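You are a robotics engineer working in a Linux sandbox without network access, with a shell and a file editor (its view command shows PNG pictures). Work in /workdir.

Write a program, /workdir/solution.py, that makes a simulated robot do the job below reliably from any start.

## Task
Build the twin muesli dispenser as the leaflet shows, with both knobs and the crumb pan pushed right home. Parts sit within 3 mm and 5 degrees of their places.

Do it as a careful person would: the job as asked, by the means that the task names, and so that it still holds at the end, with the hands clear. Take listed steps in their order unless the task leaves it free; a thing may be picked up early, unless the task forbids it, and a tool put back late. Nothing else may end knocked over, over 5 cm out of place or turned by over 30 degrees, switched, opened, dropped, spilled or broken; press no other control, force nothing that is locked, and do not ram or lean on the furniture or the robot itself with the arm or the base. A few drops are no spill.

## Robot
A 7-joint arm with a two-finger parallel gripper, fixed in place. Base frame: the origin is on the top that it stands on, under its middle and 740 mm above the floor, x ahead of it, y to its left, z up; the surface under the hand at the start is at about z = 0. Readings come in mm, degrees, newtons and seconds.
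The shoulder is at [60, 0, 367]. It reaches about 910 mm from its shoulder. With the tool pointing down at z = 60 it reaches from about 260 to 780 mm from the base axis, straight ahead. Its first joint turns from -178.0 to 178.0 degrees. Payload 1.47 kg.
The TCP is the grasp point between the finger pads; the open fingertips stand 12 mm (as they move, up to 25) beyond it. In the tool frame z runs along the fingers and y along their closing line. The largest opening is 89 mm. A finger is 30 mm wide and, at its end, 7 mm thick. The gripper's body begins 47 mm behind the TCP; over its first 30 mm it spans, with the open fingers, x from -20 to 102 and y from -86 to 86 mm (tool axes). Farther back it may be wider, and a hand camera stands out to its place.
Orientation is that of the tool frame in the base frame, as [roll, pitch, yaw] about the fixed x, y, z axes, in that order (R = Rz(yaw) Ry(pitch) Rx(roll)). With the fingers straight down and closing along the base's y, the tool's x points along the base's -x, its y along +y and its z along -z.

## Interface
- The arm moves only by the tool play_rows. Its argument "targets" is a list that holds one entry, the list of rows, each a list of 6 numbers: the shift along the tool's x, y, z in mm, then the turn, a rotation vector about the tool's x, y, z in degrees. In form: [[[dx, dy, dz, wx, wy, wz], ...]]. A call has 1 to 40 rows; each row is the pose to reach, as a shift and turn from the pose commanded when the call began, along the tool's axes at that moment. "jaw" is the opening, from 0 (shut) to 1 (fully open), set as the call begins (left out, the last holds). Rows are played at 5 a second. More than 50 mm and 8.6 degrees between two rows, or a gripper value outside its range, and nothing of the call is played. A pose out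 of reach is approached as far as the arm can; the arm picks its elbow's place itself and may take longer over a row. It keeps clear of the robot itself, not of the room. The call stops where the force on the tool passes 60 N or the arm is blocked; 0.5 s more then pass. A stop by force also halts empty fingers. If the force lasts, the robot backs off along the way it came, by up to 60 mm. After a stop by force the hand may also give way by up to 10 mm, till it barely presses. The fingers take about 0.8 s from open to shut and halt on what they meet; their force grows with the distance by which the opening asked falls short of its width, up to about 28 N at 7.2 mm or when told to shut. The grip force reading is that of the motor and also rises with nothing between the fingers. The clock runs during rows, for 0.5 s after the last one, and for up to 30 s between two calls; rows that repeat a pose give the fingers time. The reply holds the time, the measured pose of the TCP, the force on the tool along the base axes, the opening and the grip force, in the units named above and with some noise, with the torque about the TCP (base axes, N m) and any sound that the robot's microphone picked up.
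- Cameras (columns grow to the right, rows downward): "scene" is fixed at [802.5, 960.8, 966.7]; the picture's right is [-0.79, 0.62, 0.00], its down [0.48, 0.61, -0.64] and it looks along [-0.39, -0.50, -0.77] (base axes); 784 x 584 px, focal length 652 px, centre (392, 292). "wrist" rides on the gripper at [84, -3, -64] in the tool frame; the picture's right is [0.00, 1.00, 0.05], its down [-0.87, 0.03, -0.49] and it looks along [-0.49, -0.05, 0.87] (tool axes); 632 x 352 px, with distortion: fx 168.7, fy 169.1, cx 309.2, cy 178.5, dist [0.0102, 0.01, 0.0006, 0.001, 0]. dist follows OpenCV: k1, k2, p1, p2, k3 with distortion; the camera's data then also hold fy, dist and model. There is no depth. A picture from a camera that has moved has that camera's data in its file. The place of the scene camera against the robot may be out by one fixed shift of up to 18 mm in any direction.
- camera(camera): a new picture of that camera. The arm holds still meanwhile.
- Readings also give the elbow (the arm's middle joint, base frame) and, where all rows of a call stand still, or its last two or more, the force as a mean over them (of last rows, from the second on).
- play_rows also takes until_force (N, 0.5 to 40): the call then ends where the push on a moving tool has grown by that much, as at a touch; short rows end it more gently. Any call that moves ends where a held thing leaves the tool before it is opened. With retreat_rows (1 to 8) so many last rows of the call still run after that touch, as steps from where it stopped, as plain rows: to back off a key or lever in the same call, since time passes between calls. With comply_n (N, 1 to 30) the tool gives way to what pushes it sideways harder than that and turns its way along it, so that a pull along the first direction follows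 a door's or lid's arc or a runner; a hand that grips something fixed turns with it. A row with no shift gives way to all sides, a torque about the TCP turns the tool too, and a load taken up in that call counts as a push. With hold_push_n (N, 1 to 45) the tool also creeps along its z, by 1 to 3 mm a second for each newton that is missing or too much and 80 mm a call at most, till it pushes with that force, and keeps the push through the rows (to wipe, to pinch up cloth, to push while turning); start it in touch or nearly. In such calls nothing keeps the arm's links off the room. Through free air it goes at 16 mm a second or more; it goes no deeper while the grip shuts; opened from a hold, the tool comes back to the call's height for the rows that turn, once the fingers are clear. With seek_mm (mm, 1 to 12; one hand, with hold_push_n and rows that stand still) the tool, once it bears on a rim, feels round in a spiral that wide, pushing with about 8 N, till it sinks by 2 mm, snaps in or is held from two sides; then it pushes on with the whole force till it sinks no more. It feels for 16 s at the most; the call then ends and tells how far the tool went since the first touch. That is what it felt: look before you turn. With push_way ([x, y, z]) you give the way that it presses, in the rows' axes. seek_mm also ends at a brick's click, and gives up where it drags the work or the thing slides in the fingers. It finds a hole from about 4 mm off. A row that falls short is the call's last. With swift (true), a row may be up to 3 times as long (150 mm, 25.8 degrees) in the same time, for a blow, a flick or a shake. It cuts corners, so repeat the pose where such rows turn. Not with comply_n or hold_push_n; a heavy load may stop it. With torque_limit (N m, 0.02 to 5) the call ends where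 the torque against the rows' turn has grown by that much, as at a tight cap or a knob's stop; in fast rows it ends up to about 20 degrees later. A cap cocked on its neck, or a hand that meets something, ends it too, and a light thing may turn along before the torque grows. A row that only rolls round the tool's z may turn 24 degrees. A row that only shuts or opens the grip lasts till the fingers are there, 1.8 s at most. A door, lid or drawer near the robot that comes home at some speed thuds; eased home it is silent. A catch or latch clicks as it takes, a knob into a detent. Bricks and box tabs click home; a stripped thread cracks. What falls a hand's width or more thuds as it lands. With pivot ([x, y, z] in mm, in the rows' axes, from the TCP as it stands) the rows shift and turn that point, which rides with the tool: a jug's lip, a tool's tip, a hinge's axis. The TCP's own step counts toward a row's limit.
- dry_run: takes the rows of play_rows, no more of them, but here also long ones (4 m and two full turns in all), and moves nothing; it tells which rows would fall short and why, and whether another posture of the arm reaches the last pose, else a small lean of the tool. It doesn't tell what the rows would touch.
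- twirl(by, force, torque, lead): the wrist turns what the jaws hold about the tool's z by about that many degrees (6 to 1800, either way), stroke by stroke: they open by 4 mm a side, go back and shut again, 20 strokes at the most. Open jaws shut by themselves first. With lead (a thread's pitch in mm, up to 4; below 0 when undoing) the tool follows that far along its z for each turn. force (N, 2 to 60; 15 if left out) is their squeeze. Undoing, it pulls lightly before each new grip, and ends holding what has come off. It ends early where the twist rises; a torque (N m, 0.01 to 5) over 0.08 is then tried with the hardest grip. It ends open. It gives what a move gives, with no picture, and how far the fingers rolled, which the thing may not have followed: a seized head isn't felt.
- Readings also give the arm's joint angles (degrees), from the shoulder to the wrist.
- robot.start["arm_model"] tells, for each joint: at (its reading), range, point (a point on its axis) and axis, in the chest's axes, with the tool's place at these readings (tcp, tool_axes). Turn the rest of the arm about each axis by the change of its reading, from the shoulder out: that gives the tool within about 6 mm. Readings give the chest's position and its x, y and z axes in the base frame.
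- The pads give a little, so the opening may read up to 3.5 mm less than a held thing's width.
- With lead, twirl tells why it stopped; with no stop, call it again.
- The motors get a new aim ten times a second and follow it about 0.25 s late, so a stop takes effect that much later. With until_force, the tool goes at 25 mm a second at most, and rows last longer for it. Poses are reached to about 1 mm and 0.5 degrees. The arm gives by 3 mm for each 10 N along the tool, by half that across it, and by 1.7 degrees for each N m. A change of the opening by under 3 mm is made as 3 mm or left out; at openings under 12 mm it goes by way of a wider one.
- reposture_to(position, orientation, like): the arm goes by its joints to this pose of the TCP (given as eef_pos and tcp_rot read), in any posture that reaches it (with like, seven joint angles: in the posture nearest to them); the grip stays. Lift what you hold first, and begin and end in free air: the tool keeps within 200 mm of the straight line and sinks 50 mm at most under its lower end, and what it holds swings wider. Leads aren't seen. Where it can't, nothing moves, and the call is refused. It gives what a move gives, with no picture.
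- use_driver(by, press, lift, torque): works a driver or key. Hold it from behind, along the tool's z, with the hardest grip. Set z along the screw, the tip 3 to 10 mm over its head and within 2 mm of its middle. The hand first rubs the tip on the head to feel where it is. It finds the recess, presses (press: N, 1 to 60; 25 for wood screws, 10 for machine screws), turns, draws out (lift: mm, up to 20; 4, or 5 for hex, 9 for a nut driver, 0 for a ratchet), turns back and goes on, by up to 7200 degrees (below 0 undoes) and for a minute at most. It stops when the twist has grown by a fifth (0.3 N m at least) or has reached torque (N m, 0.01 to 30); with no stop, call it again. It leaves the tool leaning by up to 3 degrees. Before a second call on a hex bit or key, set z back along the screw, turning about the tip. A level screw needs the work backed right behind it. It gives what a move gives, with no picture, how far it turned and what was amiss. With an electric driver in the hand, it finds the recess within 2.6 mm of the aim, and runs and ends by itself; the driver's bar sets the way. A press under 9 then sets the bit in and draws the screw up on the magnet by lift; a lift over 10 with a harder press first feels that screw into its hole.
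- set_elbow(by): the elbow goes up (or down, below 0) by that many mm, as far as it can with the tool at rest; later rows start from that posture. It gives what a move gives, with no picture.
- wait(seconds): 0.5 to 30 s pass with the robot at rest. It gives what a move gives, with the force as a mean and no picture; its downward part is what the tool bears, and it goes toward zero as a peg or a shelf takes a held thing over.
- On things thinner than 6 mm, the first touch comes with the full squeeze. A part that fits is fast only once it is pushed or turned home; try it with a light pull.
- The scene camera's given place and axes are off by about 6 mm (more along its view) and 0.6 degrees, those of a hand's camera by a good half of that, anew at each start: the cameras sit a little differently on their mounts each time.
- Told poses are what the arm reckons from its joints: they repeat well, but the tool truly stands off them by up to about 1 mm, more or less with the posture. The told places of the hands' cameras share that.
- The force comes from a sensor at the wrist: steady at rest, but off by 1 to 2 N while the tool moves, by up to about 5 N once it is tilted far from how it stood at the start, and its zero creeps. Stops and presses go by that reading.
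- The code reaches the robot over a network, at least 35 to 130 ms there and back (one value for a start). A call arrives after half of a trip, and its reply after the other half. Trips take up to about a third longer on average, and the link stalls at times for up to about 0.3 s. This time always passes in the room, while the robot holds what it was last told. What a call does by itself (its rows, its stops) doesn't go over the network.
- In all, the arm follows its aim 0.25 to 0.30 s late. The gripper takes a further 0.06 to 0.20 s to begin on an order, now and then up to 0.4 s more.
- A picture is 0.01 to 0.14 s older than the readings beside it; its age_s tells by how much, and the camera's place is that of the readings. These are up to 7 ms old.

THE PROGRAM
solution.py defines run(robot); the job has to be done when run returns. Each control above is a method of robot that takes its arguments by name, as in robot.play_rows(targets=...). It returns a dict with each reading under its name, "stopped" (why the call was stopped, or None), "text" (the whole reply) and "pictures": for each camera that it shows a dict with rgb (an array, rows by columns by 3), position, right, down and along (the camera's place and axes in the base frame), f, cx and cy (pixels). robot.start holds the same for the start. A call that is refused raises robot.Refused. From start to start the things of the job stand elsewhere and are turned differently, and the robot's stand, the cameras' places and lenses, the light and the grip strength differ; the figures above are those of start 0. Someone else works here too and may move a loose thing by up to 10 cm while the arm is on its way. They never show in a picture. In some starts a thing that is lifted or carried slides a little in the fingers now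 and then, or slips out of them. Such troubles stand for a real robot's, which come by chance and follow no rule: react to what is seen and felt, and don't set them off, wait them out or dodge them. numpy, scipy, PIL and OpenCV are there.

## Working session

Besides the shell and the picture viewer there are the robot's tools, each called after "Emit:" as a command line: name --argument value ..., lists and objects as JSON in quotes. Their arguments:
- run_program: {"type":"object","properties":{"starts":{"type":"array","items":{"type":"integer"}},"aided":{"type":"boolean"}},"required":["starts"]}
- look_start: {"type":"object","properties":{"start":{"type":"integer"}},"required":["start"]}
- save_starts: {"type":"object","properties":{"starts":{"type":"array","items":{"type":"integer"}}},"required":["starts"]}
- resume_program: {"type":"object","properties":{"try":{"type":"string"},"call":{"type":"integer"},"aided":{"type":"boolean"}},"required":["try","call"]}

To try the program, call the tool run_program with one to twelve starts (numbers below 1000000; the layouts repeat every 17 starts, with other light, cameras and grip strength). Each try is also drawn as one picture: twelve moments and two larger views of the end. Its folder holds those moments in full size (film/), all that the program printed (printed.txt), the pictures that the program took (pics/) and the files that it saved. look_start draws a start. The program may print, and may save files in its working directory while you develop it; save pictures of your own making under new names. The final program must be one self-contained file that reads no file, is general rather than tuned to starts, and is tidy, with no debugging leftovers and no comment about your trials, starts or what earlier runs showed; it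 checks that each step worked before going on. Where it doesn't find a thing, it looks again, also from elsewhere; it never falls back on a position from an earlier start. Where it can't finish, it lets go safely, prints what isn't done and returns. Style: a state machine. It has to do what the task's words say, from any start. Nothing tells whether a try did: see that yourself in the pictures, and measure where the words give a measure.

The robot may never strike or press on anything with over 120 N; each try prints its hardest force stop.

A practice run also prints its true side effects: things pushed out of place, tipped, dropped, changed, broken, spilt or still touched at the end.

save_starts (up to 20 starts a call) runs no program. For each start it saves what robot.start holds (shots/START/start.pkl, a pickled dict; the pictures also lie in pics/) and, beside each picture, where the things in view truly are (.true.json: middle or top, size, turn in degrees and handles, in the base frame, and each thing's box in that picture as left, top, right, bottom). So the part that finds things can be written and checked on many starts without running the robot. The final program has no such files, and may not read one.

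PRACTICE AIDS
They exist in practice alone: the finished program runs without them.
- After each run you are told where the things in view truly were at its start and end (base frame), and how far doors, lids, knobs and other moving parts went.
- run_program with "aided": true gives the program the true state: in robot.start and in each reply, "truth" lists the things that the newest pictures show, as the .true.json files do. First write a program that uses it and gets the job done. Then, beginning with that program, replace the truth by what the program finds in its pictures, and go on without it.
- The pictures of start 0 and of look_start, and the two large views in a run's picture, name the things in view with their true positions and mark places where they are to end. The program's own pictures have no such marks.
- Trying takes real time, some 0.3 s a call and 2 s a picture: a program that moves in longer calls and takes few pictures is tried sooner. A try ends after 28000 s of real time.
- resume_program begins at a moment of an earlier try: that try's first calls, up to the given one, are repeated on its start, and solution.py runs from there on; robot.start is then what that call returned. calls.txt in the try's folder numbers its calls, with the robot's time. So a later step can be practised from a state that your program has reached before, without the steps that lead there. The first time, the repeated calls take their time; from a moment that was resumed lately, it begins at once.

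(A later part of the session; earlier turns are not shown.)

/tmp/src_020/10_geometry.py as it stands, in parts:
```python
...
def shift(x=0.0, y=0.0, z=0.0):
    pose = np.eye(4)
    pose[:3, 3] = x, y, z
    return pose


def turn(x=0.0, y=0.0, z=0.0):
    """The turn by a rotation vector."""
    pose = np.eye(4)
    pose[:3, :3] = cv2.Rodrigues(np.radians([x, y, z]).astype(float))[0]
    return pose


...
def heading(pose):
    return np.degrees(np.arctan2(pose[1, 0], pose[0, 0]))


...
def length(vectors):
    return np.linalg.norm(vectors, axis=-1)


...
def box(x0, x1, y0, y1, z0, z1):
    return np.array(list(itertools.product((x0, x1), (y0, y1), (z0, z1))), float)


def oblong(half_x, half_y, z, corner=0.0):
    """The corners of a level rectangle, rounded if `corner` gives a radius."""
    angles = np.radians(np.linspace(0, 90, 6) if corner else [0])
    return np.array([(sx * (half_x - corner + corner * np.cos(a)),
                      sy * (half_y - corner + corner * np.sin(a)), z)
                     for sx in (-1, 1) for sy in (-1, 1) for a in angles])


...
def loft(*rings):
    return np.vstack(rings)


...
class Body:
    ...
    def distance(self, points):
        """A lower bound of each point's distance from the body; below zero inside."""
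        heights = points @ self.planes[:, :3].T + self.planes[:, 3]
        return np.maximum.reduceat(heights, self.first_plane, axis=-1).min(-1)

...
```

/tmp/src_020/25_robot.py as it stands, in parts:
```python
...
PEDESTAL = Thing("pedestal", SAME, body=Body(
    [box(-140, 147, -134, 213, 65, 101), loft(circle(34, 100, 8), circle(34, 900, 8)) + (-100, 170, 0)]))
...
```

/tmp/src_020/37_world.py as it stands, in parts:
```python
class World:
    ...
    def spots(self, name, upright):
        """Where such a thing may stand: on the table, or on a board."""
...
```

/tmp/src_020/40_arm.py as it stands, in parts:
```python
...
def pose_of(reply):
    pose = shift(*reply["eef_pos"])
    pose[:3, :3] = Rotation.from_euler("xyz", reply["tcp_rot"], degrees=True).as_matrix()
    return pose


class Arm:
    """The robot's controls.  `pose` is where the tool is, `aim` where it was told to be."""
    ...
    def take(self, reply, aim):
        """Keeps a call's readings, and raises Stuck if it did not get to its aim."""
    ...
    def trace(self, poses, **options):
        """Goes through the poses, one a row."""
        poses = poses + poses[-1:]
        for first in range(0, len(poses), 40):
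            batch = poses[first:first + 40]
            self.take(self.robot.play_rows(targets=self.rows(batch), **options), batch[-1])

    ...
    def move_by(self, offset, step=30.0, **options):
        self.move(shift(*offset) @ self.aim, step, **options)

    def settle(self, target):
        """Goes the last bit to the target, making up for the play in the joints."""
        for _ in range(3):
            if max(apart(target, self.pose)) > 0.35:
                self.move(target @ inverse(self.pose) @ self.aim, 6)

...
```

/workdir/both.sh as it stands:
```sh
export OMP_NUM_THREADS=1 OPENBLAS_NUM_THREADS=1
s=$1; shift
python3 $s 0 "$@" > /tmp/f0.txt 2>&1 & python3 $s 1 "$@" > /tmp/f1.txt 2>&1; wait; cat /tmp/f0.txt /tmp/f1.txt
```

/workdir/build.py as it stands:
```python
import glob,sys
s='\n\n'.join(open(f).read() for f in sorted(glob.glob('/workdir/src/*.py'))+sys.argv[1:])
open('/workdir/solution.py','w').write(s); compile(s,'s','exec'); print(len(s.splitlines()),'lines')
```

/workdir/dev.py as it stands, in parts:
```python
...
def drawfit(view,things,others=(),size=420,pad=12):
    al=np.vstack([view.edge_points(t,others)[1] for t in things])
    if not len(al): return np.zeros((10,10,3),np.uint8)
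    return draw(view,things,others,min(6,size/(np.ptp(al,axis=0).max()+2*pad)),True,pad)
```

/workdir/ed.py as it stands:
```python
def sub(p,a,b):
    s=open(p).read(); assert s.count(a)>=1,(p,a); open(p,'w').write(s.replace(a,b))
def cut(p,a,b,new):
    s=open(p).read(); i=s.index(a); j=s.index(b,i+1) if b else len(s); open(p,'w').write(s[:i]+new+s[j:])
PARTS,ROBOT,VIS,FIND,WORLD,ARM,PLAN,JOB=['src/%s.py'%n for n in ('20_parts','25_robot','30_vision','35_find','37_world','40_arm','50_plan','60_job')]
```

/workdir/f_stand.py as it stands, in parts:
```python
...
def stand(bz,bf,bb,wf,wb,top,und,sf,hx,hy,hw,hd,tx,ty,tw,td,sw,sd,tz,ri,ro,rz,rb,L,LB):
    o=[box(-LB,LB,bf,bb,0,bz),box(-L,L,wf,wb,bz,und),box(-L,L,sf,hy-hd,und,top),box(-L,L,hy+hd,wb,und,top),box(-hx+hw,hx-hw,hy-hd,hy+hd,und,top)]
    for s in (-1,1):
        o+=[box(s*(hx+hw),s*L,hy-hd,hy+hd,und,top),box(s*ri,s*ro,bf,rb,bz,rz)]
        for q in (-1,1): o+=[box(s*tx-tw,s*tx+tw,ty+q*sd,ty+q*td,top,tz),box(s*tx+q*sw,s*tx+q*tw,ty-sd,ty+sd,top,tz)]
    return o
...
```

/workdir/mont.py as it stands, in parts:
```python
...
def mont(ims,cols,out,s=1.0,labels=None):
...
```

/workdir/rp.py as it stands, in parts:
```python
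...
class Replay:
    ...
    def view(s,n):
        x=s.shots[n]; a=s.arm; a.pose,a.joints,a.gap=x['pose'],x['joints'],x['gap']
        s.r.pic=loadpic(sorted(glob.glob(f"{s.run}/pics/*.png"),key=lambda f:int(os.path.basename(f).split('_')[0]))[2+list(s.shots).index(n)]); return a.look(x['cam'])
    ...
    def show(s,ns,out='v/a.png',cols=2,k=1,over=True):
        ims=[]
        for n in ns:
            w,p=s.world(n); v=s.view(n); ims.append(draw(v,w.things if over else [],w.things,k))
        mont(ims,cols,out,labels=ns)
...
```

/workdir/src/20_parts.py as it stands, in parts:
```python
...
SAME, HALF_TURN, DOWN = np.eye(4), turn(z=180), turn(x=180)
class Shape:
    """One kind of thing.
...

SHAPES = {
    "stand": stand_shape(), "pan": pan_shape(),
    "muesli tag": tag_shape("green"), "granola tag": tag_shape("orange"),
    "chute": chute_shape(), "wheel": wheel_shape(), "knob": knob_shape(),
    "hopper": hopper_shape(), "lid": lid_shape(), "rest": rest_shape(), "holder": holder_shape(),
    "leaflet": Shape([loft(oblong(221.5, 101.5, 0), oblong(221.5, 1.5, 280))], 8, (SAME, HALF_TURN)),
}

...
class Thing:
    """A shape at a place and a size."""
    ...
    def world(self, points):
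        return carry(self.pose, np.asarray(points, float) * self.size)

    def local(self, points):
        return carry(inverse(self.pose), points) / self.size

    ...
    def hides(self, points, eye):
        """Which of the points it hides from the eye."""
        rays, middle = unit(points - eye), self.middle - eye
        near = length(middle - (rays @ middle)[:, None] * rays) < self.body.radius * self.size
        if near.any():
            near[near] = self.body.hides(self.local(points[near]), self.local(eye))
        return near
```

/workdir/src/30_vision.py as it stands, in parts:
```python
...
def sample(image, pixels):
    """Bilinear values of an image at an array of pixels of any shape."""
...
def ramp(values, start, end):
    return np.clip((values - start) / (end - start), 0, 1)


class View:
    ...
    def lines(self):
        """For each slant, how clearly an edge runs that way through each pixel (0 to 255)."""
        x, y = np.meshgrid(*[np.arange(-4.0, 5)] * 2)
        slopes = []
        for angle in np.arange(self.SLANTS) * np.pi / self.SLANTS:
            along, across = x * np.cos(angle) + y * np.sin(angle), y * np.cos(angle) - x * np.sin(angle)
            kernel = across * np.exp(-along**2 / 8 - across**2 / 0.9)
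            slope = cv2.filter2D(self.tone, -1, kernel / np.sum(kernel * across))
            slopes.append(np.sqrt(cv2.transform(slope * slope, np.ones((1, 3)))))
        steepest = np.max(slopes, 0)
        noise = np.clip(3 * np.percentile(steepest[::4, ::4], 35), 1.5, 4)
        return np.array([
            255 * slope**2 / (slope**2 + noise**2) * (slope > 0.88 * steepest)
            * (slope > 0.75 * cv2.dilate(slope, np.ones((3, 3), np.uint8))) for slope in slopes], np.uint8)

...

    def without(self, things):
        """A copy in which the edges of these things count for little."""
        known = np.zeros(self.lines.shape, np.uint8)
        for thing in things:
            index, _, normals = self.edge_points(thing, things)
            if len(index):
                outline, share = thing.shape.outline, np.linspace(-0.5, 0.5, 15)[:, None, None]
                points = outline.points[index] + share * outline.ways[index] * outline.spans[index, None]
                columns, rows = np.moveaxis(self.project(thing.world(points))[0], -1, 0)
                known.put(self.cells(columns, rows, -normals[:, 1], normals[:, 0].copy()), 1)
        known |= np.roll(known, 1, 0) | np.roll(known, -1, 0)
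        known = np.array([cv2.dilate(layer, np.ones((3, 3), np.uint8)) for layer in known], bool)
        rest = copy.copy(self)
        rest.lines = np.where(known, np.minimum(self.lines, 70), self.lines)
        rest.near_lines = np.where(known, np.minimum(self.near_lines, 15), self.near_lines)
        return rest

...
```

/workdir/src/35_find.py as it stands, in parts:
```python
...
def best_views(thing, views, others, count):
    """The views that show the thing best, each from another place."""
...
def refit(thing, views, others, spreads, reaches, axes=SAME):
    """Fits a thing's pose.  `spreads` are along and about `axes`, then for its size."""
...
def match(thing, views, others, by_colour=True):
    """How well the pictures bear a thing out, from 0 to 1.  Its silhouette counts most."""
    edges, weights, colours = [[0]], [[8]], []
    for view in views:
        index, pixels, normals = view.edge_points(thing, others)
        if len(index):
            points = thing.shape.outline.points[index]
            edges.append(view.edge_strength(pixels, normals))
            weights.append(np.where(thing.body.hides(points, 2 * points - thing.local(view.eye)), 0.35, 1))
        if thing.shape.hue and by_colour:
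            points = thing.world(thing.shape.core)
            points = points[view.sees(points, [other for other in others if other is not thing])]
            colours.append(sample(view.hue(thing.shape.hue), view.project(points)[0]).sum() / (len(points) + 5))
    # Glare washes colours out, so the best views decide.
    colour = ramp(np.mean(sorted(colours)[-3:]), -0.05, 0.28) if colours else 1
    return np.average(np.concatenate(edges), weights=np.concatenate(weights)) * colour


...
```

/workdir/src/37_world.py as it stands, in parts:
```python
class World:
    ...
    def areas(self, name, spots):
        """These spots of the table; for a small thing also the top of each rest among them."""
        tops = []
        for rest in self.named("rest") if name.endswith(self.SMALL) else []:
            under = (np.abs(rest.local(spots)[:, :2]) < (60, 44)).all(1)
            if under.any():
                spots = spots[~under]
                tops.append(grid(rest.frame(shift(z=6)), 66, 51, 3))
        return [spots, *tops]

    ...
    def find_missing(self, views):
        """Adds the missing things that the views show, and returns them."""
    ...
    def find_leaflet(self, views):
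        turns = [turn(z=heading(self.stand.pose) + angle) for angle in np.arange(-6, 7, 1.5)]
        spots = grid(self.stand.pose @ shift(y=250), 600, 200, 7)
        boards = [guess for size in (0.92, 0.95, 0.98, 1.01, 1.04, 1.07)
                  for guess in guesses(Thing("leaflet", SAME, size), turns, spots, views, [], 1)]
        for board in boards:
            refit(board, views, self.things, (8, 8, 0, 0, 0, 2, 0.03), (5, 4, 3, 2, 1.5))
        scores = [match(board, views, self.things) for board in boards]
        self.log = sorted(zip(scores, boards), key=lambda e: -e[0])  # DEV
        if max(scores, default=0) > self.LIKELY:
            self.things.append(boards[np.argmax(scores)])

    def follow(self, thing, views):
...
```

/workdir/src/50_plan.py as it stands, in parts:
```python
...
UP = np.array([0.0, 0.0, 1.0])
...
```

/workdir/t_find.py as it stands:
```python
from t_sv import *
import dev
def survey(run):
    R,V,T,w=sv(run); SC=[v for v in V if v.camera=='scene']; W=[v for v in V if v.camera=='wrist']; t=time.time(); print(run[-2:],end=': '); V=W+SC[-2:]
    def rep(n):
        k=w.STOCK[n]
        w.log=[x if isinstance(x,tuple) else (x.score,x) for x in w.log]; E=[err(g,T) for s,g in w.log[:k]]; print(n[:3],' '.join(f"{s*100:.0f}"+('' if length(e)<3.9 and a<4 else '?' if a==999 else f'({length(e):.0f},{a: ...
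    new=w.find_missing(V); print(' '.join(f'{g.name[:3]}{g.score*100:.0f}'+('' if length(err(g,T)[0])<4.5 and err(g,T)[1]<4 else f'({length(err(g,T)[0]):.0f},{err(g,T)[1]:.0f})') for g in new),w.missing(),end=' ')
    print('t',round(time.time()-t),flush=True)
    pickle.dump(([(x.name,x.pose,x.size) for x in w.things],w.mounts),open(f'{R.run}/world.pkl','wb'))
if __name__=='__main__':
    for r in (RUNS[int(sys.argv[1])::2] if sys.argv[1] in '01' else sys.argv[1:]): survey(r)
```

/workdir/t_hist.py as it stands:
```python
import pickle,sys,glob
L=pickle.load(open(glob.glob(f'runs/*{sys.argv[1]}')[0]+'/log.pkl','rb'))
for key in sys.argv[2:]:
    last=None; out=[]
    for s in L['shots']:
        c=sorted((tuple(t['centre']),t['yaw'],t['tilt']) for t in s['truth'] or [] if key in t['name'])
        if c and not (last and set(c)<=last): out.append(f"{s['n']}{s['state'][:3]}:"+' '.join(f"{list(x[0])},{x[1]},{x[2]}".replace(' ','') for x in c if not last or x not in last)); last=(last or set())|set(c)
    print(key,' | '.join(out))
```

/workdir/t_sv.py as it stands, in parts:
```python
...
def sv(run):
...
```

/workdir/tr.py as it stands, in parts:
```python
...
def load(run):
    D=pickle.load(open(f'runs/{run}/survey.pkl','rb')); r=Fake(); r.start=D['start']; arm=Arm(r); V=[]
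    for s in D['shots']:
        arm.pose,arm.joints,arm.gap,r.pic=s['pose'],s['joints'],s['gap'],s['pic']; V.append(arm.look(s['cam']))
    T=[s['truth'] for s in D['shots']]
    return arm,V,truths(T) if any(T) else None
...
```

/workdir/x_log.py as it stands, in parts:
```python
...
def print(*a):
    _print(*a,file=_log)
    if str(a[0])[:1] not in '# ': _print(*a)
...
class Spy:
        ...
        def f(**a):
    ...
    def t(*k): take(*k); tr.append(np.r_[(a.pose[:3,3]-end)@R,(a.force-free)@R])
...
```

View /workdir/v/a.png

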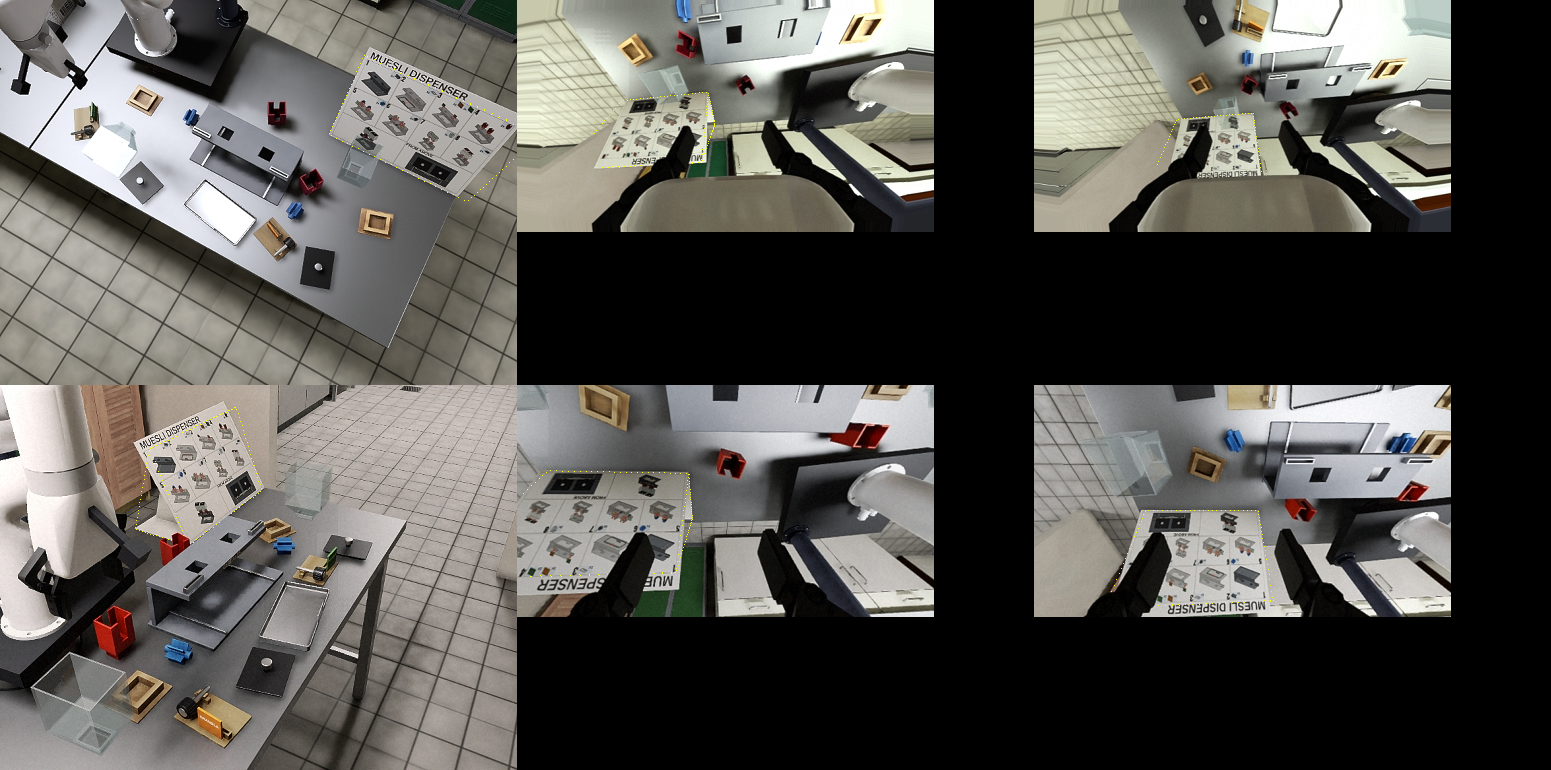

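```bash
cd /workdir; export OMP_NUM_THREADS=1 OPENBLAS_NUM_THREADS=1; cat > t.py <<'E'
from t_sv import *
ims=[]
for run in ('022_start38','022_start34'):
    R,V,T,w=sv(run); n=[n for n,x in R.shots.items() if x['state']!='survey'][0]
    w2,_=R.world(n); L=[t for t in T if t.name=='leaflet'][0]
    print([t for x in R.shots.values() for t in x['truth'] or [] if t['name']=='leaflet'][:1],w2.table)
    ims+=[drawfit(v,[L],[],380,40) for v in best_views(L,V,[],3)]
mont(ims,3,'v/a.png')
E
python3 t.py
```

```text
[{'name': 'leaflet', 'centre': [24.0, 800.0, 125.0], 'size': [418.0, 192.0, 264.0], 'yaw': 85.0, 'tilt': 0, 'foot_top_z': [-7.0, 258.0]}] -7.21692133547768
[{'name': 'leaflet', 'centre': [52.0, 719.0, 133.0], 'size': [423.0, 194.0, 267.0], 'yaw': 82.0, 'tilt': 0, 'foot_top_z': [0.0, 267.0]}] -0.03137870484398342
```

View /workdir/v/a.png

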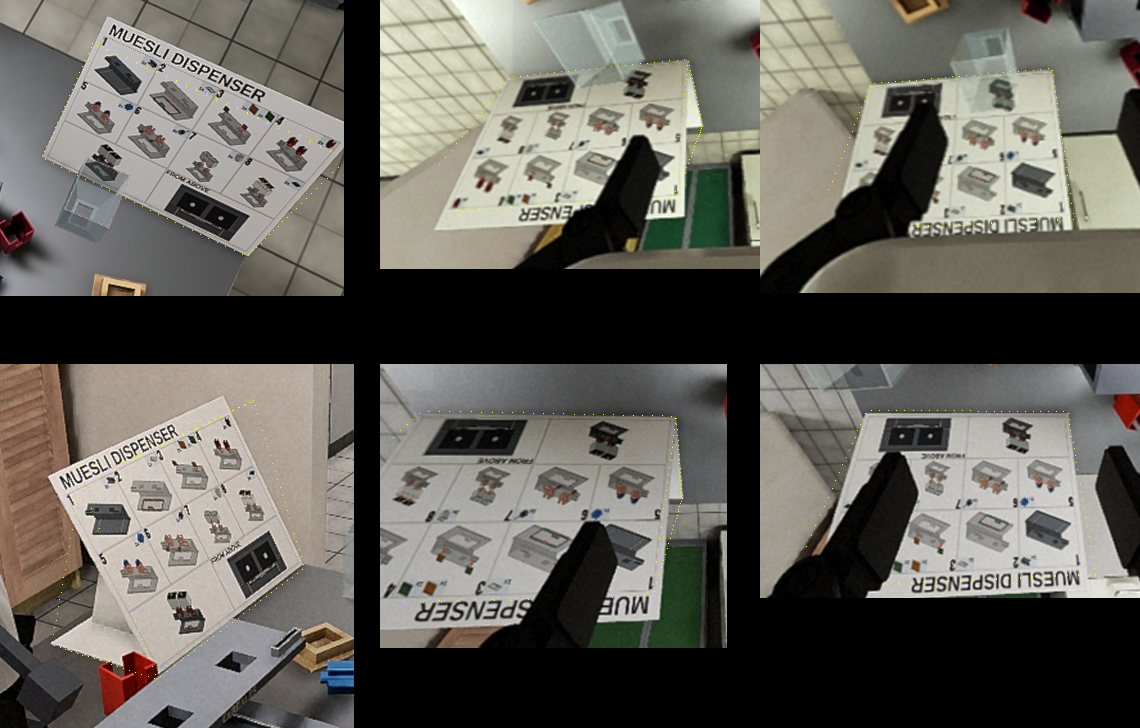

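```bash
cd /workdir; export OMP_NUM_THREADS=1 OPENBLAS_NUM_THREADS=1; cat src/10_geometry.py | sed -n 60,185p; cat > t.py <<'E'
from t_sv import *
ims=[]
for run in ('022_start38','022_start34','022_start39'):
    R,V,T,w=sv(run); n=[n for n,x in R.shots.items() if x['state']!='survey'][0]
    w2,_=R.world(n); L=[t for t in T if t.name=='leaflet'][0]; o=[]
    for y in (40,60,80,90,95,100):
        SHAPES['leaflet']=Shape([box(-221.5,221.5,-101.5,101.5,0,3),loft(oblong(221.5,1.5,0)+(0,-100,0),oblong(221.5,1.5,280)+(0,y,0))],8)
        b=Thing('leaflet',L.pose,L.size); refit(b,V,[],(2,2,0,0,0,1),(3,2)); o.append(round(match(b,V,[]),2))
    print(o)
    ims+=[drawfit(v,[b],[],300,40) for v in best_views(L,V,[],2)]
mont(ims,3,'v/a.png')
E
python3 t.py
```

```text
    """Evenly spaced poses after a, up to b."""
    distance, angle = apart(a, b)
    count = int(max(1, np.ceil(distance / step - 1e-6), np.ceil(angle / degrees)))
    vector = turn_vector(inverse(a) @ b)
    return [shift(*(b[:3, 3] - a[:3, 3]) * k / count) @ a @ turn(*vector * k / count)
            for k in range(1, count + 1)]


def box(x0, x1, y0, y1, z0, z1):
    return np.array(list(itertools.product((x0, x1), (y0, y1), (z0, z1))), float)


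def oblong(half_x, half_y, z, corner=0.0):
    """The corners of a level rectangle, rounded if `corner` gives a radius."""
    angles = np.radians(np.linspace(0, 90, 6) if corner else [0])
    return np.array([(sx * (half_x - corner + corner * np.cos(a)),
                      sy * (half_y - corner + corner * np.sin(a)), z)
                     for sx in (-1, 1) for sy in (-1, 1) for a in angles])


def circle(radius, z, sides=32):
    angles = np.arange(sides) * 2 * np.pi / sides
    return np.column_stack([radius * np.cos(angles), radius * np.sin(angles), np.full(sides, z)])


def loft(*rings):
    return np.vstack(rings)


def walls(low, high, thickness):
    """The four walls of a tube between two rectangles, each (half x, half y, z)."""
    solids = []
    for axis, side in itertools.product((0, 1), (-1, 1)):
        rings = loft(*[oblong(x - inset, y - inset, z)
                       for x, y, z in (low, high) for inset in (0, thickness)])
        solids.append(rings[rings[:, axis] * side > 0])
    return solids


class Body:
    """A union of convex solids, each given by its corners."""

    def __init__(self, solids):
        self.solids = [np.asarray(solid, float) for solid in solids]
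        self.hulls = [ConvexHull(solid) for solid in self.solids]
        faces = [hull.equations[np.unique(hull.equations.round(3), axis=0, return_index=True)[1]]
                 for hull in self.hulls]
        self.planes = np.vstack(faces)
        self.first_plane = np.cumsum([0] + [len(f) for f in faces[:-1]])
        self.corners = np.vstack(self.solids)
        self.wrapping = np.unique(ConvexHull(self.corners).equations.round(3), axis=0)
        self.middle = (self.corners.min(0) + self.corners.max(0)) / 2
        self.radius = length(self.corners - self.middle).max()

    def distance(self, points):
        """A lower bound of each point's distance from the body; below zero inside."""
        heights = points @ self.planes[:, :3].T + self.planes[:, 3]
        return np.maximum.reduceat(heights, self.first_plane, axis=-1).min(-1)

    def hides(self, points, eye):
        """Which of the points the body hides from the eye."""
        start = points @ self.planes[:, :3].T + self.planes[:, 3] + 0.08
        slope = (eye - points) @ self.planes[:, :3].T
        slope[np.abs(slope) < 1e-9] = 1e-9
        crossing = -start / slope
        enters = np.maximum.reduceat(np.where(slope < 0, crossing, 0), self.first_plane, axis=1)
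        leaves = np.minimum.reduceat(np.where(slope > 0, crossing, 1), self.first_plane, axis=1)
        return (enters < leaves).any(1)

    def edges(self):
        """Each edge as (index of one corner, of the other, both faces' normals)."""
        offset = 0
        for hull in self.hulls:
            normals = hull.equations[:, :3]
            for face, neighbours in enumerate(hull.neighbors):
                for k, other in enumerate(neighbours):
                    if other > face and normals[face] @ normals[other] < 0.9999:
                        a, b = np.delete(hull.simplices[face], k) + offset
                        yield a, b, normals[face], normals[other]
            offset += len(hull.points)

    def skin(self, spacing):
        """Points that cover the body's surface."""
        points = []
        for hull in self.hulls:
            for triangle in hull.points[hull.simplices]:
                n = int(np.ceil(length(triangle - np.roll(triangle, 1, 0)).max() / spacing * 1.5))
                i, j = np.triu_indices(n + 1)
                points.append(np.column_stack([i, j - i, n - j]) / n @ triangle)
        rims = [np.linspace(self.corners[a], self.corners[b],
                            int(length(self.corners[a] - self.corners[b]) / spacing * 1.5) + 2)
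                for a, b, _, _ in self.edges()]
        points = np.vstack([self.corners] + rims + points)
        return points[np.unique((points / spacing).round(), axis=0, return_index=True)[1]]


class Outline:
    """Points along the edges of a body, to be matched with edges in pictures."""

    def __init__(self, body, spacing):
        rows = []
        for a, b, one, other in body.edges():
            span = length(body.corners[a] - body.corners[b])
            count = int(min(round(span / spacing + 0.2), 12 + span / spacing / 4))
            rows += [(a, b, (k + 0.5) / count, *one, *other, span / count) for k in range(count)]
        rows = np.array(rows)
        a, b = body.corners[rows[:, 0].astype(int)], body.corners[rows[:, 1].astype(int)]
        points, ways = a + (b - a) * rows[:, 2:3], unit(b - a)
        one, other = rows[:, 3:6], rows[:, 6:9]

        # Edges inside the union, or where two solids join flush, do not show.
        angles = (np.arange(24) + 0.5) * np.pi / 12
        around = (np.cos(angles)[:, None, None] * one
                  + np.sin(angles)[:, None, None] * np.cross(ways, one))
        filled = (body.distance(points + 0.2 * around) < 0).sum(0)
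        sharp = np.sum(one * other, 1) < np.cos(np.radians(25))
        shows = np.where(sharp, (filled != 12) & (filled < 24), filled <= 12)
        keep = np.flatnonzero(shows)
        keep = keep[np.sort(np.unique(points[keep].round(1), axis=0, return_index=True)[1])]
        self.points, self.ways, self.sharp = points[keep], ways[keep], sharp[keep]
        self.one, self.other, self.spans = one[keep], other[keep], rows[keep, 9]

    def showing(self, eye):
        """Which points lie on a sharp edge or on the silhouette of a round face."""
        sight = eye - self.points
        return self.sharp | (np.sum(sight * self.one, 1) * np.sum(sight * self.other, 1) < 0)
[np.float64(0.73), np.float64(0.73), np.float64(0.63), np.float64(0.63), np.float64(0.62), np.float64(0.62)]
[np.float64(0.64), np.float64(0.62), np.float64(0.53), np.float64(0.52), np.float64(0.52), np.float64(0.52)]
[np.float64(0.73), np.float64(0.72), np.float64(0.68), np.float64(0.66), np.float64(0.66), np.float64(0.65)]
```

View /workdir/v/a.png

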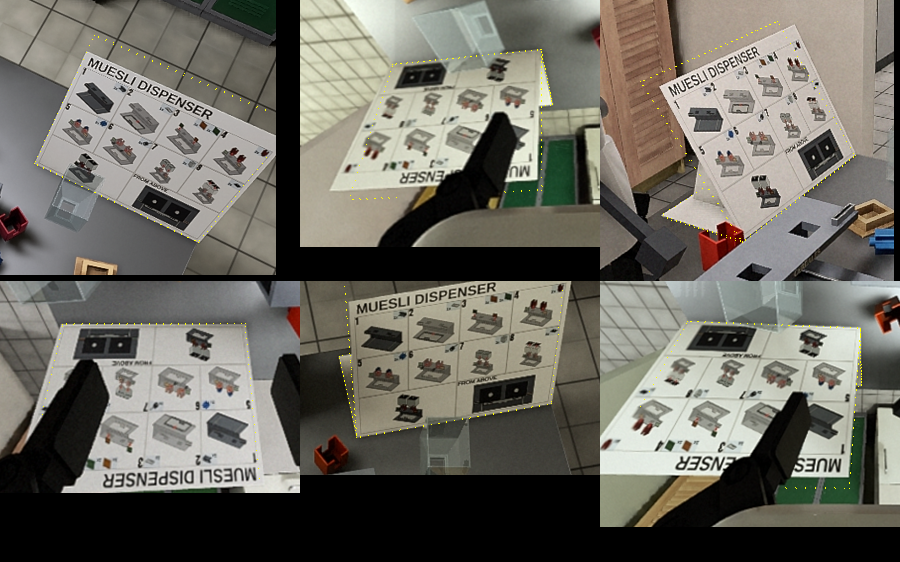

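```bash
cd /workdir; export OMP_NUM_THREADS=1 OPENBLAS_NUM_THREADS=1; cut -c1-420 runs/022_start39/log.txt | awk '/hopper cost/{p=1} p' | grep -v "release>"; python3 t_hist.py 022_start39 chute "stand" | cut -c1-900; python3 - <<'E'
import pickle,numpy as np
np.set_printoptions(precision=1,suppress=True,linewidth=200)
L=pickle.load(open('/workdir/runs/022_start39/log.pkl','rb'))
for n,l,tr in L['creeps']:
    if l and 'hopper' in l: print(n,l,tr[-1], len(tr))
E
sed -n 3,8p runs/022_start39/log.txt | cut -c1-200
```

```text
#522 choose>APPR == right hopper cost 2 w3 lean 0,0 
#534 approach>GRAS  hopp[-0.9,0.3,-0.4|54] hopp[0,0,0|60] hopp[0,0,0|57]
#537 grasp>CARR gap 2.9 
#543 carry>INSE  held[0,-0.3,-0.1|50] stand[0.1,-0.1,0|76] held[0,-0.4,0|47] stand[0.1,-0.7,0.2|73]
#611 insert>None off -0.6,-0.6,14 creep(11 Fmax 0.7,0.4,4.3) creep(11 Fmax 0.3,1.2,4.2) creep(11 Fmax 0.4,0.4,4.1) creep(11 Fmax 0.4,0.3,2.6) creep(11 Fmax 0.5,1.4,4.4) creep(13 Fmax 0.1,0.5,3.9) creep(11 Fmax 0.6,0.5,4.1) creep(11 Fmax 0.7,0.4,4.4) creep(11 Fmax 0.4,0.6,3.8)
INSERT: the hopper does not go in
#614 recover>CARR  
#620 carry>INSE  held[0,-0.3,0|49] stand[-0.2,0.5,-0.2|77] held[0,-0.3,0|47] stand[0.1,-0.4,0.1|77]
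#659 insert>RELE off 1.0,0.5,0.5 creep(11 Fmax 0.3,1.4,5.1) creep(11 Fmax 0.1,0.5,3.2) creep(11 Fmax 1.2,0.3,3.3) creep(0.4 Fmax 0.5,0.3,3.9)
#665 check>CHOO  stand[-0.1,0.4,-0.1|77] seated[0.4,0.4,0.1,0.1,-0.1,0.1|47]
#665 choose>APPR == left hopper cost 7 w3 lean 0,0 
#679 approach>GRAS  hopp[-0.1,0,0|60] hopp[-0.1,0,0|65] hopp[0,0,0|63]
#682 grasp>CARR gap 2.9 
#693 carry>INSE  held[0,-0.3,-0.2|52] stand[0,0.3,0|77] held[0,-0.4,-0.3|49] stand[1.0,-0.7,0.5|73]
#711 insert>RELE off -0.3,-0.2,0.1 creep(0 Fmax 0.5,0.3,4.4)
#717 check>CHOO  stand[-0.9,0.4,-0.4|73] seated[0.7,-0.4,0.4,0.2,0,0.2|47]
#717 choose>APPR == right lid cost 2 w22 lean 0,0 
#729 approach>GRAS  lid[-0.1,0.1,0|86] lid[-0.4,0.1,0|84] lid[0.1,-0.1,0|83]
#732 grasp>CARR gap 21.6 
#740 carry>INSE  held[0,0.7,-0.2|75] stand[-0.2,0.5,0|77] held[0,1.1,-0.2|76] stand[0.2,-0.5,0.2|77]
#752 insert>RELE off 1.2,0.5,4.8 creep(4.9 Fmax 0.6,0.4,3.8)
#758 check>CHOO  stand[-0.3,0.4,-0.2|74] seated[1.0,0.5,0.5,0.5,-0.3,-0.2|78]
#758 choose>APPR == left lid cost 10 w22 lean 15,15 
#771 approach>GRAS  lid[0.5,-0.1,0.1|87] lid[0.3,-0.3,0|83] lid[0.1,-0.1,0.1|82]
#774 grasp>CARR gap 21.6 
#783 carry>INSE  held[-0.2,0.7,-0.4|74] stand[-0.2,0,-0.1|74] held[-0.1,0.6,-0.4|72] stand[-0.3,-0.6,0.3|62]
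#795 insert>RELE off 0.1,0.3,1.7 creep(1.7 Fmax 0.5,0.3,2.4)
#801 check>CHOO  stand[0.3,0,-0.3|74] seated[0.2,-0.6,0.1,0.9,1.2,0.8|77]
#801 choose>INSP  
the left chute may have shifted
the right wheel may have shifted
the right knob may have shifted
the left lid may have shifted
the right lid may have shifted
#810 inspect>FINI  stand[0.1,0.6,-0.1|77] seated[-0.7,-1.7,0.7,0.2,-0.3,-0.3|73] seated[0.4,-0.1,0.3,1.3,-0.8,-0.4|72] seated[-0.1,0.6,0.7,-1.1,-1.2,-0.4|72] seated[-0.2,0.2,4.2,-0.4,-0.4,0.8|44] seated[-0.1,-0.4,0,-0.1,-0.2,-0.6|44] seated[0.9,-0.1,0.5,0.2,-0.2,-0.8|36] seated[0.7,-1.2,6.2,0.9,-15,-0.1|19] seated[-0.1,-2.8,1.0,-0.4,0,0.3|57] seated[0.7,-3.7,0.2,-0.2,-15,0|43] seated[0.4,-1.1,0.7,0.1,0.1,0.8|48] seat
The dispenser is built.
#811 finish>DONE  
chute 2sur:[42.0,-213.0,46.0],-15.0,0 [313.0,5.0,46.0],-119.0,0 | 248car:[368.0,-109.0,229.0],-146.0,0 | 251car:[368.0,-109.0,185.0],-146.0,0 | 272rel:[368.0,-108.0,147.0],-146.0,0 | 296car:[256.0,-184.0,229.0],34.0,0 | 299car:[255.0,-184.0,185.0],34.0,0 | 318rel:[256.0,-184.0,147.0],33.0,0 | 422rel:[256.0,-184.0,147.0],34.0,0 | 519rel:[255.0,-183.0,147.0],34.0,0 | 616car:[368.0,-109.0,147.0],-146.0,0 | 798rel:[255.0,-184.0,147.0],34.0,0
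stand 2sur:[318.0,-154.0,68.0],34.0,0
553 right hopper [ 0.8  0.5 11.4 -0.7  0.4  4.3] 7
562 right hopper [ 0.2 -1.3 11.1  0.   0.9  4.2] 5
568 right hopper [ 0.3  1.2 11.3 -0.4  0.4  4.1] 2
575 right hopper [ 1.7 -0.5 10.6 -0.1  0.3  2.6] 3
583 right hopper [-0.9 -0.8 11.2  0.3  0.8  4.3] 4
588 right hopper [ 1.9 -1.9 13.5  0.1  0.5  3.9] 1
595 right hopper [-1.4  1.4 11.2  0.4  0.1  4.1] 3
601 right hopper [ 2.4  1.6 11.1 -0.7  0.1  4.4] 2
607 right hopper [-0.5 -0.8 11.2  0.4  0.6  3.8] 2
632 right hopper [ 0.5  0.3 11.   0.   1.4  5. ] 9
638 right hopper [-0.2 -2.3 10.7  0.1  0.4  3.2] 2
646 right hopper [ 0.1  1.  11.2  1.1  0.1  3.3] 4
658 right hopper [ 1.6  0.7  0.4 -0.5  0.2  3.9] 8
710 left hopper [-0.1  0.2 -0.  -0.5  0.1  4.4] 14
#76 choose>APPR == crumb pan cost 11 w4 lean 0,0 
#81 approach>None  
APPROACH: something has been moved
#81 recover>CHOO  
#81 choose>APPR == crumb pan cost 12 w4 lean 0,0 
#94 approach>GRAS  pan[-0.1,0.6,0.2|67] pan[-0.2,0.1,-0.1|62] pan[-0.1,0.1,-0.1|75]
```

```bash
cd /workdir; export OMP_NUM_THREADS=1 OPENBLAS_NUM_THREADS=1; cat > t.py <<'E'
from t_sv import *
R=Replay('022_start39')
for n,x in R.shots.items():
    if 536<n<666 and x['cam']=='wrist':
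        w,p=R.world(n); t=min([t for t in x['truth'] if t['name']=='hopper'],key=lambda t:length(p.middle-t['centre']))
        print(n,x['state'],t['centre'],t['yaw'],t['tilt'],p.middle,round(heading(p.pose),1),round(heading(w.stand.pose),1),w.seated['right chute'].middle,round(heading(w.seated['right chute'].pose),1))
for n,l,tr in R.L['creeps']:
    if n in (553,632,658,710): print(n);print(tr[-7:])
print(w.stand.local(R.shots[542]['pose'][:3,3]))
R.show([542,543],k=1)
E
python3 t.py
```

```text
539 carry [367.0, -109.0, 326.0] -146.0 0 [ 366.81 -108.95  325.11] 33.6 33.8 [ 367.23 -108.33  146.26] 33.7
542 carry [367.0, -109.0, 281.0] -146.0 0 [ 366.96 -108.72  280.71] 33.7 33.7 [ 367.36 -108.43  146.26] 33.7
616 carry [367.0, -109.0, 326.0] -146.0 0 [ 367.83 -109.25  325.68] 33.7 33.9 [ 367.82 -108.68  146.26] 33.9
619 carry [366.0, -109.0, 281.0] -146.0 0 [ 366.66 -109.01  280.95] 33.8 33.8 [ 367.5  -108.47  146.26] 33.7
662 release [368.0, -108.0, 254.0] -146.0 0 [ 368.56 -107.51  253.55] 33.8 33.9 [ 367.88 -108.77  146.26] 33.8
664 check [368.0, -108.0, 254.0] -146.0 0 [ 368.56 -107.51  253.55] 33.8 33.9 [ 367.88 -108.77  146.26] 33.8
553
[[ 0.53  0.19 21.87  0.03  0.22  0.2 ]
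 [ 0.59  0.27 20.27  0.11  0.17 -0.1 ]
 [ 0.67  0.21 17.67  0.11  0.17 -0.2 ]
 [ 0.31  0.21 15.07 -0.42 -0.08  0.1 ]
 [ 0.37  0.66 13.17 -0.11 -0.17  0.1 ]
 [ 0.76  0.52 11.37  0.    0.    1.3 ]
 [ 0.76  0.52 11.37 -0.66  0.45  4.3 ]]
632
[[-0.1   0.18 17.77 -0.03  0.14  0.1 ]
 [-0.18  0.23 15.37  0.14  0.03  0.3 ]
 [-0.21  0.37 13.87  0.    0.    0.2 ]
 [ 0.09  0.29 11.37  0.33 -0.22  0.7 ]
 [ 0.45  0.29 10.97  0.    1.08  4.9 ]
 [ 0.45  0.29 10.97  0.06  1.16  5.1 ]
 [ 0.45  0.29 10.97  0.    1.44  5.  ]]
658
[[ 0.93  0.81  9.97 -0.06 -0.08  0.3 ]
 [ 0.96  1.04  7.47 -0.14 -0.03  0.2 ]
 [ 0.96  1.04  5.17  0.    0.    0.3 ]
 [ 1.09  1.06  3.27 -0.31 -0.28  0.4 ]
 [ 1.04  0.98  1.57 -0.36  0.    0.1 ]
 [ 1.51  0.78  0.57 -0.3   0.08  1.3 ]
 [ 1.59  0.73  0.37 -0.47  0.2   3.9 ]]
710
[[-0.32  0.37  7.28 -0.25 -0.19 -0.1 ]
 [-0.02  0.64  5.58 -0.25 -0.19  0.  ]
 [-0.26  0.81  2.78 -0.2  -0.11  0.2 ]
 [-0.15  0.62  1.08 -0.17 -0.25 -0.1 ]
 [-0.21  0.89  0.48 -0.03 -0.22  0.1 ]
 [-0.18  0.39  0.08 -0.39  0.14  1.9 ]
 [-0.08  0.2  -0.02 -0.53  0.12  4.4 ]]
[ 66.69  50.16 353.16]
```

View /workdir/v/a.png

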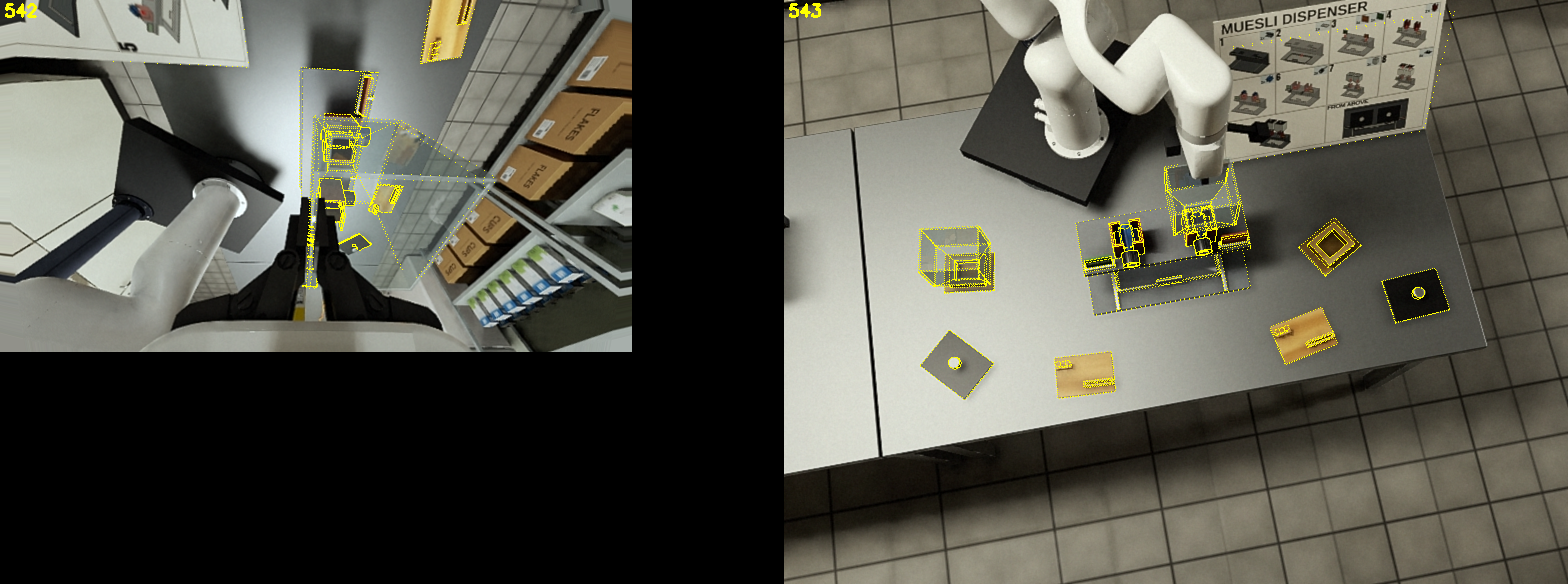

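```bash
cd /workdir; export OMP_NUM_THREADS=1 OPENBLAS_NUM_THREADS=1; cp -r src /tmp/src_022; cat > t.py <<'E'
from ed import *
sub(PARTS,'''    "leaflet": Shape([loft(oblong(221.5, 101.5, 0), oblong(221.5, 1.5, 280))], 8, (SAME, HALF_TURN)),
''','''    "leaflet": leaflet_shape(),
''')
sub(PARTS,'''SHAPES = {''','''def leaflet_shape():
    board = loft(oblong(221.5, 1.5, 0) + (0, -100, 0), oblong(221.5, 1.5, 280) + (0, 50, 0))
    return Shape([box(-221.5, 221.5, -101.5, 101.5, 0, 3), board], 8)


SHAPES = {''')
sub(WORLD,'''        scores = [match(board, views, self.things) for board in boards]
        self.log = sorted(zip(scores, boards), key=lambda e: -e[0])  # DEV
        if max(scores, default=0) > self.LIKELY:
            self.things.append(boards[np.argmax(scores)])
''','''            board.score = match(board, views, self.things)
        boards.sort(key=lambda board: -board.score)
        self.things += [board for board in boards[:1] if board.score > self.LIKELY]
''')
sub(WORLD,'''        tops = []
''','''        tops, spots = [], spots[PEDESTAL.body.distance(spots + (0, 0, 85)) > -10]
''')
sub(VIS,'''        noise = np.clip(3 * np.percentile(steepest[::4, ::4], 35), 1.5, 4)
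''','''        grain = np.clip(3 * np.percentile(steepest[::4, ::4], 35), 1.5, 4)
        noise = np.maximum(grain, 2.5 * cv2.erode(steepest, np.ones((7, 7), np.uint8)))  # shadows fade slowly
''')
sub(VIS,'''    def without(self, things):''','''    def glare(self, pixels):
        """How washed out the picture is around each pixel, from 0 to 1."""
        around = sample(self.rgb, pixels + np.array([[(-2, -2)], [(-2, 2)], [(2, -2)], [(2, 2)]]))
        return ramp(around.min((0, 2)), 225, 248)

    def without(self, things):''')
sub(FIND,'''            weights.append(np.where(thing.body.hides(points, 2 * points - thing.local(view.eye)), 0.35, 1))
''','''            inner = thing.body.hides(points, 2 * points - thing.local(view.eye))
            weights.append(np.where(inner, 0.35, 1) * (1 - 0.75 * view.glare(pixels)))
''')
E
python3 t.py
sed -i "s/^RUNS=.*/RUNS=[f'021_start{i}' for i in (34,35,36,37,38,39,42,46,47,48,49,50)]+['022_start38','022_start39']/" t_sv.py
python3 - <<'E'
s=open('/workdir/t_find.py').read()
s=s.replace("    new=w.find_missing(V);","    f0=w.find; RU=[]\n    def f(name,*a):\n        r=f0(name,*a); k=w.STOCK[name]\n        if len(w.log)>k and w.log[k].score>.3: RU.append(f'{name[:3]}{w.log[k].score*100:.0f}')\n        return r\n    w.find=f\n    new=w.find_missing(V);").replace("print('t',","print('| rivals',*RU,'t',")
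open('/workdir/t_find.py','w').write(s)
E
nohup sh both.sh t_find.py > /tmp/find.txt 2>&1 &
cat > x_t.py <<'E'
def run(robot):
    np.set_printoptions(precision=1,suppress=True,linewidth=200)
    arm=Arm.__new__(Arm); arm.robot=robot; arm.take(robot.start,pose_of(robot.start))
    R=turn(z=33.7)[:3,:3]; way=-UP
    arm.move_by(8*UP,4); arm.aim=arm.pose
    centre=shift(*R@(0.5,0.5,0))@pose_of(robot.start); z0=centre[2,3]
    free=arm.force
    def rel(): return np.r_[(arm.pose[:3,3]-centre[:3,3])@R,(arm.force-free)@R]
    def down(limit=-4):
        while rel()[5]<2.2 and rel()[2]>limit: arm.move_by((0.7 if rel()[5]>1 or rel()[2]<2.5 else 1.5)*way)
        return rel()[2]<=limit
    def spiral(r0,r1,n):
        t=np.linspace(0,1,n); a=t*n/10*2*np.pi; r=r0+(r1-r0)*t
        return [shift(ri*np.cos(ai),ri*np.sin(ai))@arm.aim for ri,ai in zip(r,a)]+[arm.aim]
    for off in ((1.2,0),(0,-1.3),(-1.2,1.2),(1.8,-1.5),(-3.5,0),(0,3.5)):
        for how in ('spiral','seek'):
            try:
                arm.settle(shift(*R@(*off,6))@centre); free=arm.force
                if down(): print(off,how,'went straight in',rel())
                elif how=='spiral':
                    o=[rel()]
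                    for r0,r1 in ((0.6,1.6),(1.6,2.8),(2.8,4.2)):
                        arm.trace(spiral(r0,r1,20)); o.append(rel())
                        if down(): break
                    print(off,how,*o,'end',rel())
                else:
                    b=rel(); r=robot.play_rows(targets=[[[0]*6]*3],hold_push_n=5,seek_mm=4); arm.take({**r,'stopped':None},pose_of(r))
                    print(off,how,b,rel(),r['stopped'],{k:v for k,v in r.items() if 'seek' in k or 'touch' in k or 'felt' in k or 'push' in k},r['clock'])
                    if off==(1.2,0): print(r['text'][-500:])
            except Exception as e: print(off,how,'E',e)
            arm.move_by((z0+6-arm.pose[2,3])*UP,4)
E
python3 build.py x_t.py; ls runs | tail -4
```

```text
2069 lines
021_start50
022_start34
022_start38
022_start39
```

Emit:
resume_program --try "022_start39" --call 553 --aided true

```text
start 39: the program ran to its end; ended at 971 s after 147 calls; force stops 0; side effects: mu hopper b is still touched; picture: runs/023_start39/film.png
truly, at the start (base frame, mm): crumb pan middle [417.0, -303.0, 17.0], turned 35.0 degrees; muesli tag middle [281.0, -413.0, 28.0], turned 39.0 degrees; chute middle [42.0, -213.0, 46.0], turned -15.0 degrees; paddle wheel middle [114.0, -275.0, 19.0], turned 71.0 degrees; portion knob middle [231.0, -445.0, 21.0], turned 30.0 degrees; hopper middle [-38.0, -331.0, 82.0], turned -154.0 degrees; hopper lid middle [28.0, -509.0, 16.0], turned -13.0 degrees; granola tag middle [650.0, -171.0, 28.0], turned -126.0 degrees; chute middle [313.0, 5.0, 46.0], turned -119.0 degrees; paddle wheel middle [537.0, -108.0, 19.0], turned 42.0 degrees; portion knob middle [602.0, -209.0, 21.0], turned 45.0 degrees; hopper middle [527.0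, 93.0, 74.0], turned -67.0 degrees; hopper lid middle [807.0, -18.0, 16.0], turned 38.0 degrees; dispenser stand middle [318.0, -154.0, 68.0], turned 34.0 degrees; parts rest middle [631.0, -184.0, 11.0], turned 45.0 degrees; hopper holder middle [613.0, 12.0, 11.0], turned 64.0 degrees
truly, at the end (base frame, mm): crumb pan middle [314.0, -150.0, 27.0], turned 34.0 degrees; muesli tag middle [224.0, -243.0, 146.0], turned 34.0 degrees; chute middle [255.0, -183.0, 147.0], turned 34.0 degrees; paddle wheel middle [254.0, -182.0, 153.0], turned -146.0 degrees; portion knob middle [263.0, -196.0, 153.0], turned 34.0 degrees; hopper middle [-38.0, -331.0, 82.0], turned -154.0 degrees; hopper lid middle [28.0, -509.0, 16.0], turned -13.0 degrees; granola tag middle [436.0, -102.0, 146.0], turned -146.0 degrees; chute middle [369.0, -109.0, 147.0], turned -146.0 degrees; paddle wheel middle [367.0, -108.0, 153.0], turned 34.0 degrees; portion knob middle [376.0, -121.0, 153.0], turned 34.0 degrees; hopper middle [367.0, -111.0, 272.0], turned -147.0 degrees; hopper lid middle [807.0, -18.0, 16.0], turned 38.0 degrees; dispenser stand middle [318.0, -154.0, 68.0], turned 34.0 degrees; hopper holder middle [613.0, 12.0, 11.0], turned 64.0 degrees
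ngles: [-12.6, -35.2, -1.3, 149.0, -0.9, 66.1, -47.4]
elbow: [-63.0, 26.1, 636.7]
joints allow a turn about the tool's z of: [290.0, -200.0]
the tool went since the first touch: [-0.6, 0.8, -11.1]
chest position: [0.2, 0.0, 367.0]
chest axes: [[1.0, 0.0, 0.0], [0.0, 1.0, 0.0], [0.0, 0.0, 1.0]]
stopped in row 3: it sank and bears again, or is held from two sides; the commanded pose is now the measured one
(0, -1.3) spiral [ 0.  -0.6 -0.1 -0.9  0.7  4.3] [-0.2 -0.4 -1.7  0.   0.   0.1] end [-0.2 -0.4 -4.9 -0.1 -0.5  0.5]
(0, -1.3) seek [-0.5 -1.1  0.1 -0.1  0.9  3.7] [  2.8  -0.6 -10.7  -0.6   0.    0.7] stopped in row 3: it sank and bears again, or is held from two sides; the commanded pose is now the measured one {'the tool went since the first touch': [2.5, 2.1, -10.5]} 802.5
(-1.2, 1.2) spiral [-1.2  1.5  2.9 -0.5  0.5  4.4] [-1.   1.1  1.9 -0.1 -0.2  0.5] [-0.9  1.   0.   0.2 -0.5  4.7] [-1.2  1.9 -0.1  0.6 -0.2  4.4] end [-1.2  1.9 -0.1  0.6 -0.2  4.4]
(-1.2, 1.2) seek [-0.9  0.5 -0.2 -0.  -0.4  3.6] [  0.2  -2.9 -10.2  -0.1  -0.    0.5] stopped in row 3: it sank and bears again, or is held from two sides; the commanded pose is now the measured one {'the tool went since the first touch': [2.6, -2.1, -9.9]} 850.0
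(1.8, -1.5) spiral [ 1.6 -1.4  0.  -0.3  0.7  3.7] [ 1.9 -1.7 -0.8 -0.4  0.1  0.1] end [ 1.7 -1.5 -4.  -0.3 -0.1  0.2]
(1.8, -1.5) seek [ 1.6 -0.9  0.2 -0.5  0.8  4.3] [  2.3  -1.3 -10.5  -0.4   0.4   0.5] stopped in row 3: it sank and bears again, or is held from two sides; the commanded pose is now the measured one {'the tool went since the first touch': [0.9, 0.2, -10.8]} 886.0
(-3.5, 0) spiral [-2.7 -0.2  2.9  0.4  0.6  4.1] [-3.4  0.1  2.7  0.4 -0.4  4.3] [-2.3 -0.7  2.7  0.4 -0.5  4.2] [-2.5 -0.3  1.3  0.9 -0.   0.5] end [-2.3 -0.5  0.4  2.1  0.2  2.9]
(-3.5, 0) seek [-4.1 -0.4  3.5  0.1  0.4  2.2] [  0.5  -1.9 -10.3  -0.2  -0.1   0.8] stopped in row 3: it sank and bears again, or is held from two sides; the commanded pose is now the measured one {'the tool went since the first touch': [5.0, 1.2, -13.7]} 931.6
(0, 3.5) spiral [-0.1  3.1  3.2 -0.5  0.7  4.2] [-0.1  3.3  2.9 -0.7  0.2  4.6] [-0.2  3.5  2.8  0.4 -0.4  4.2] [ 0.1  3.2  2.8 -0.5 -0.6  4.4] end [ 0.1  3.2  2.8 -0.5 -0.6  4.4]
(0, 3.5) seek [-0.1  2.7  2.8 -0.2  0.2  3.4] [-0.3 -1.5 -2.2  0.5  0.2 -0.1] stopped in row 3: it sank and bears again, or is held from two sides; the commanded pose is now the measured one {'the tool went since the first touch': [2.4, -3.5, -5.3]} 969.6
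```

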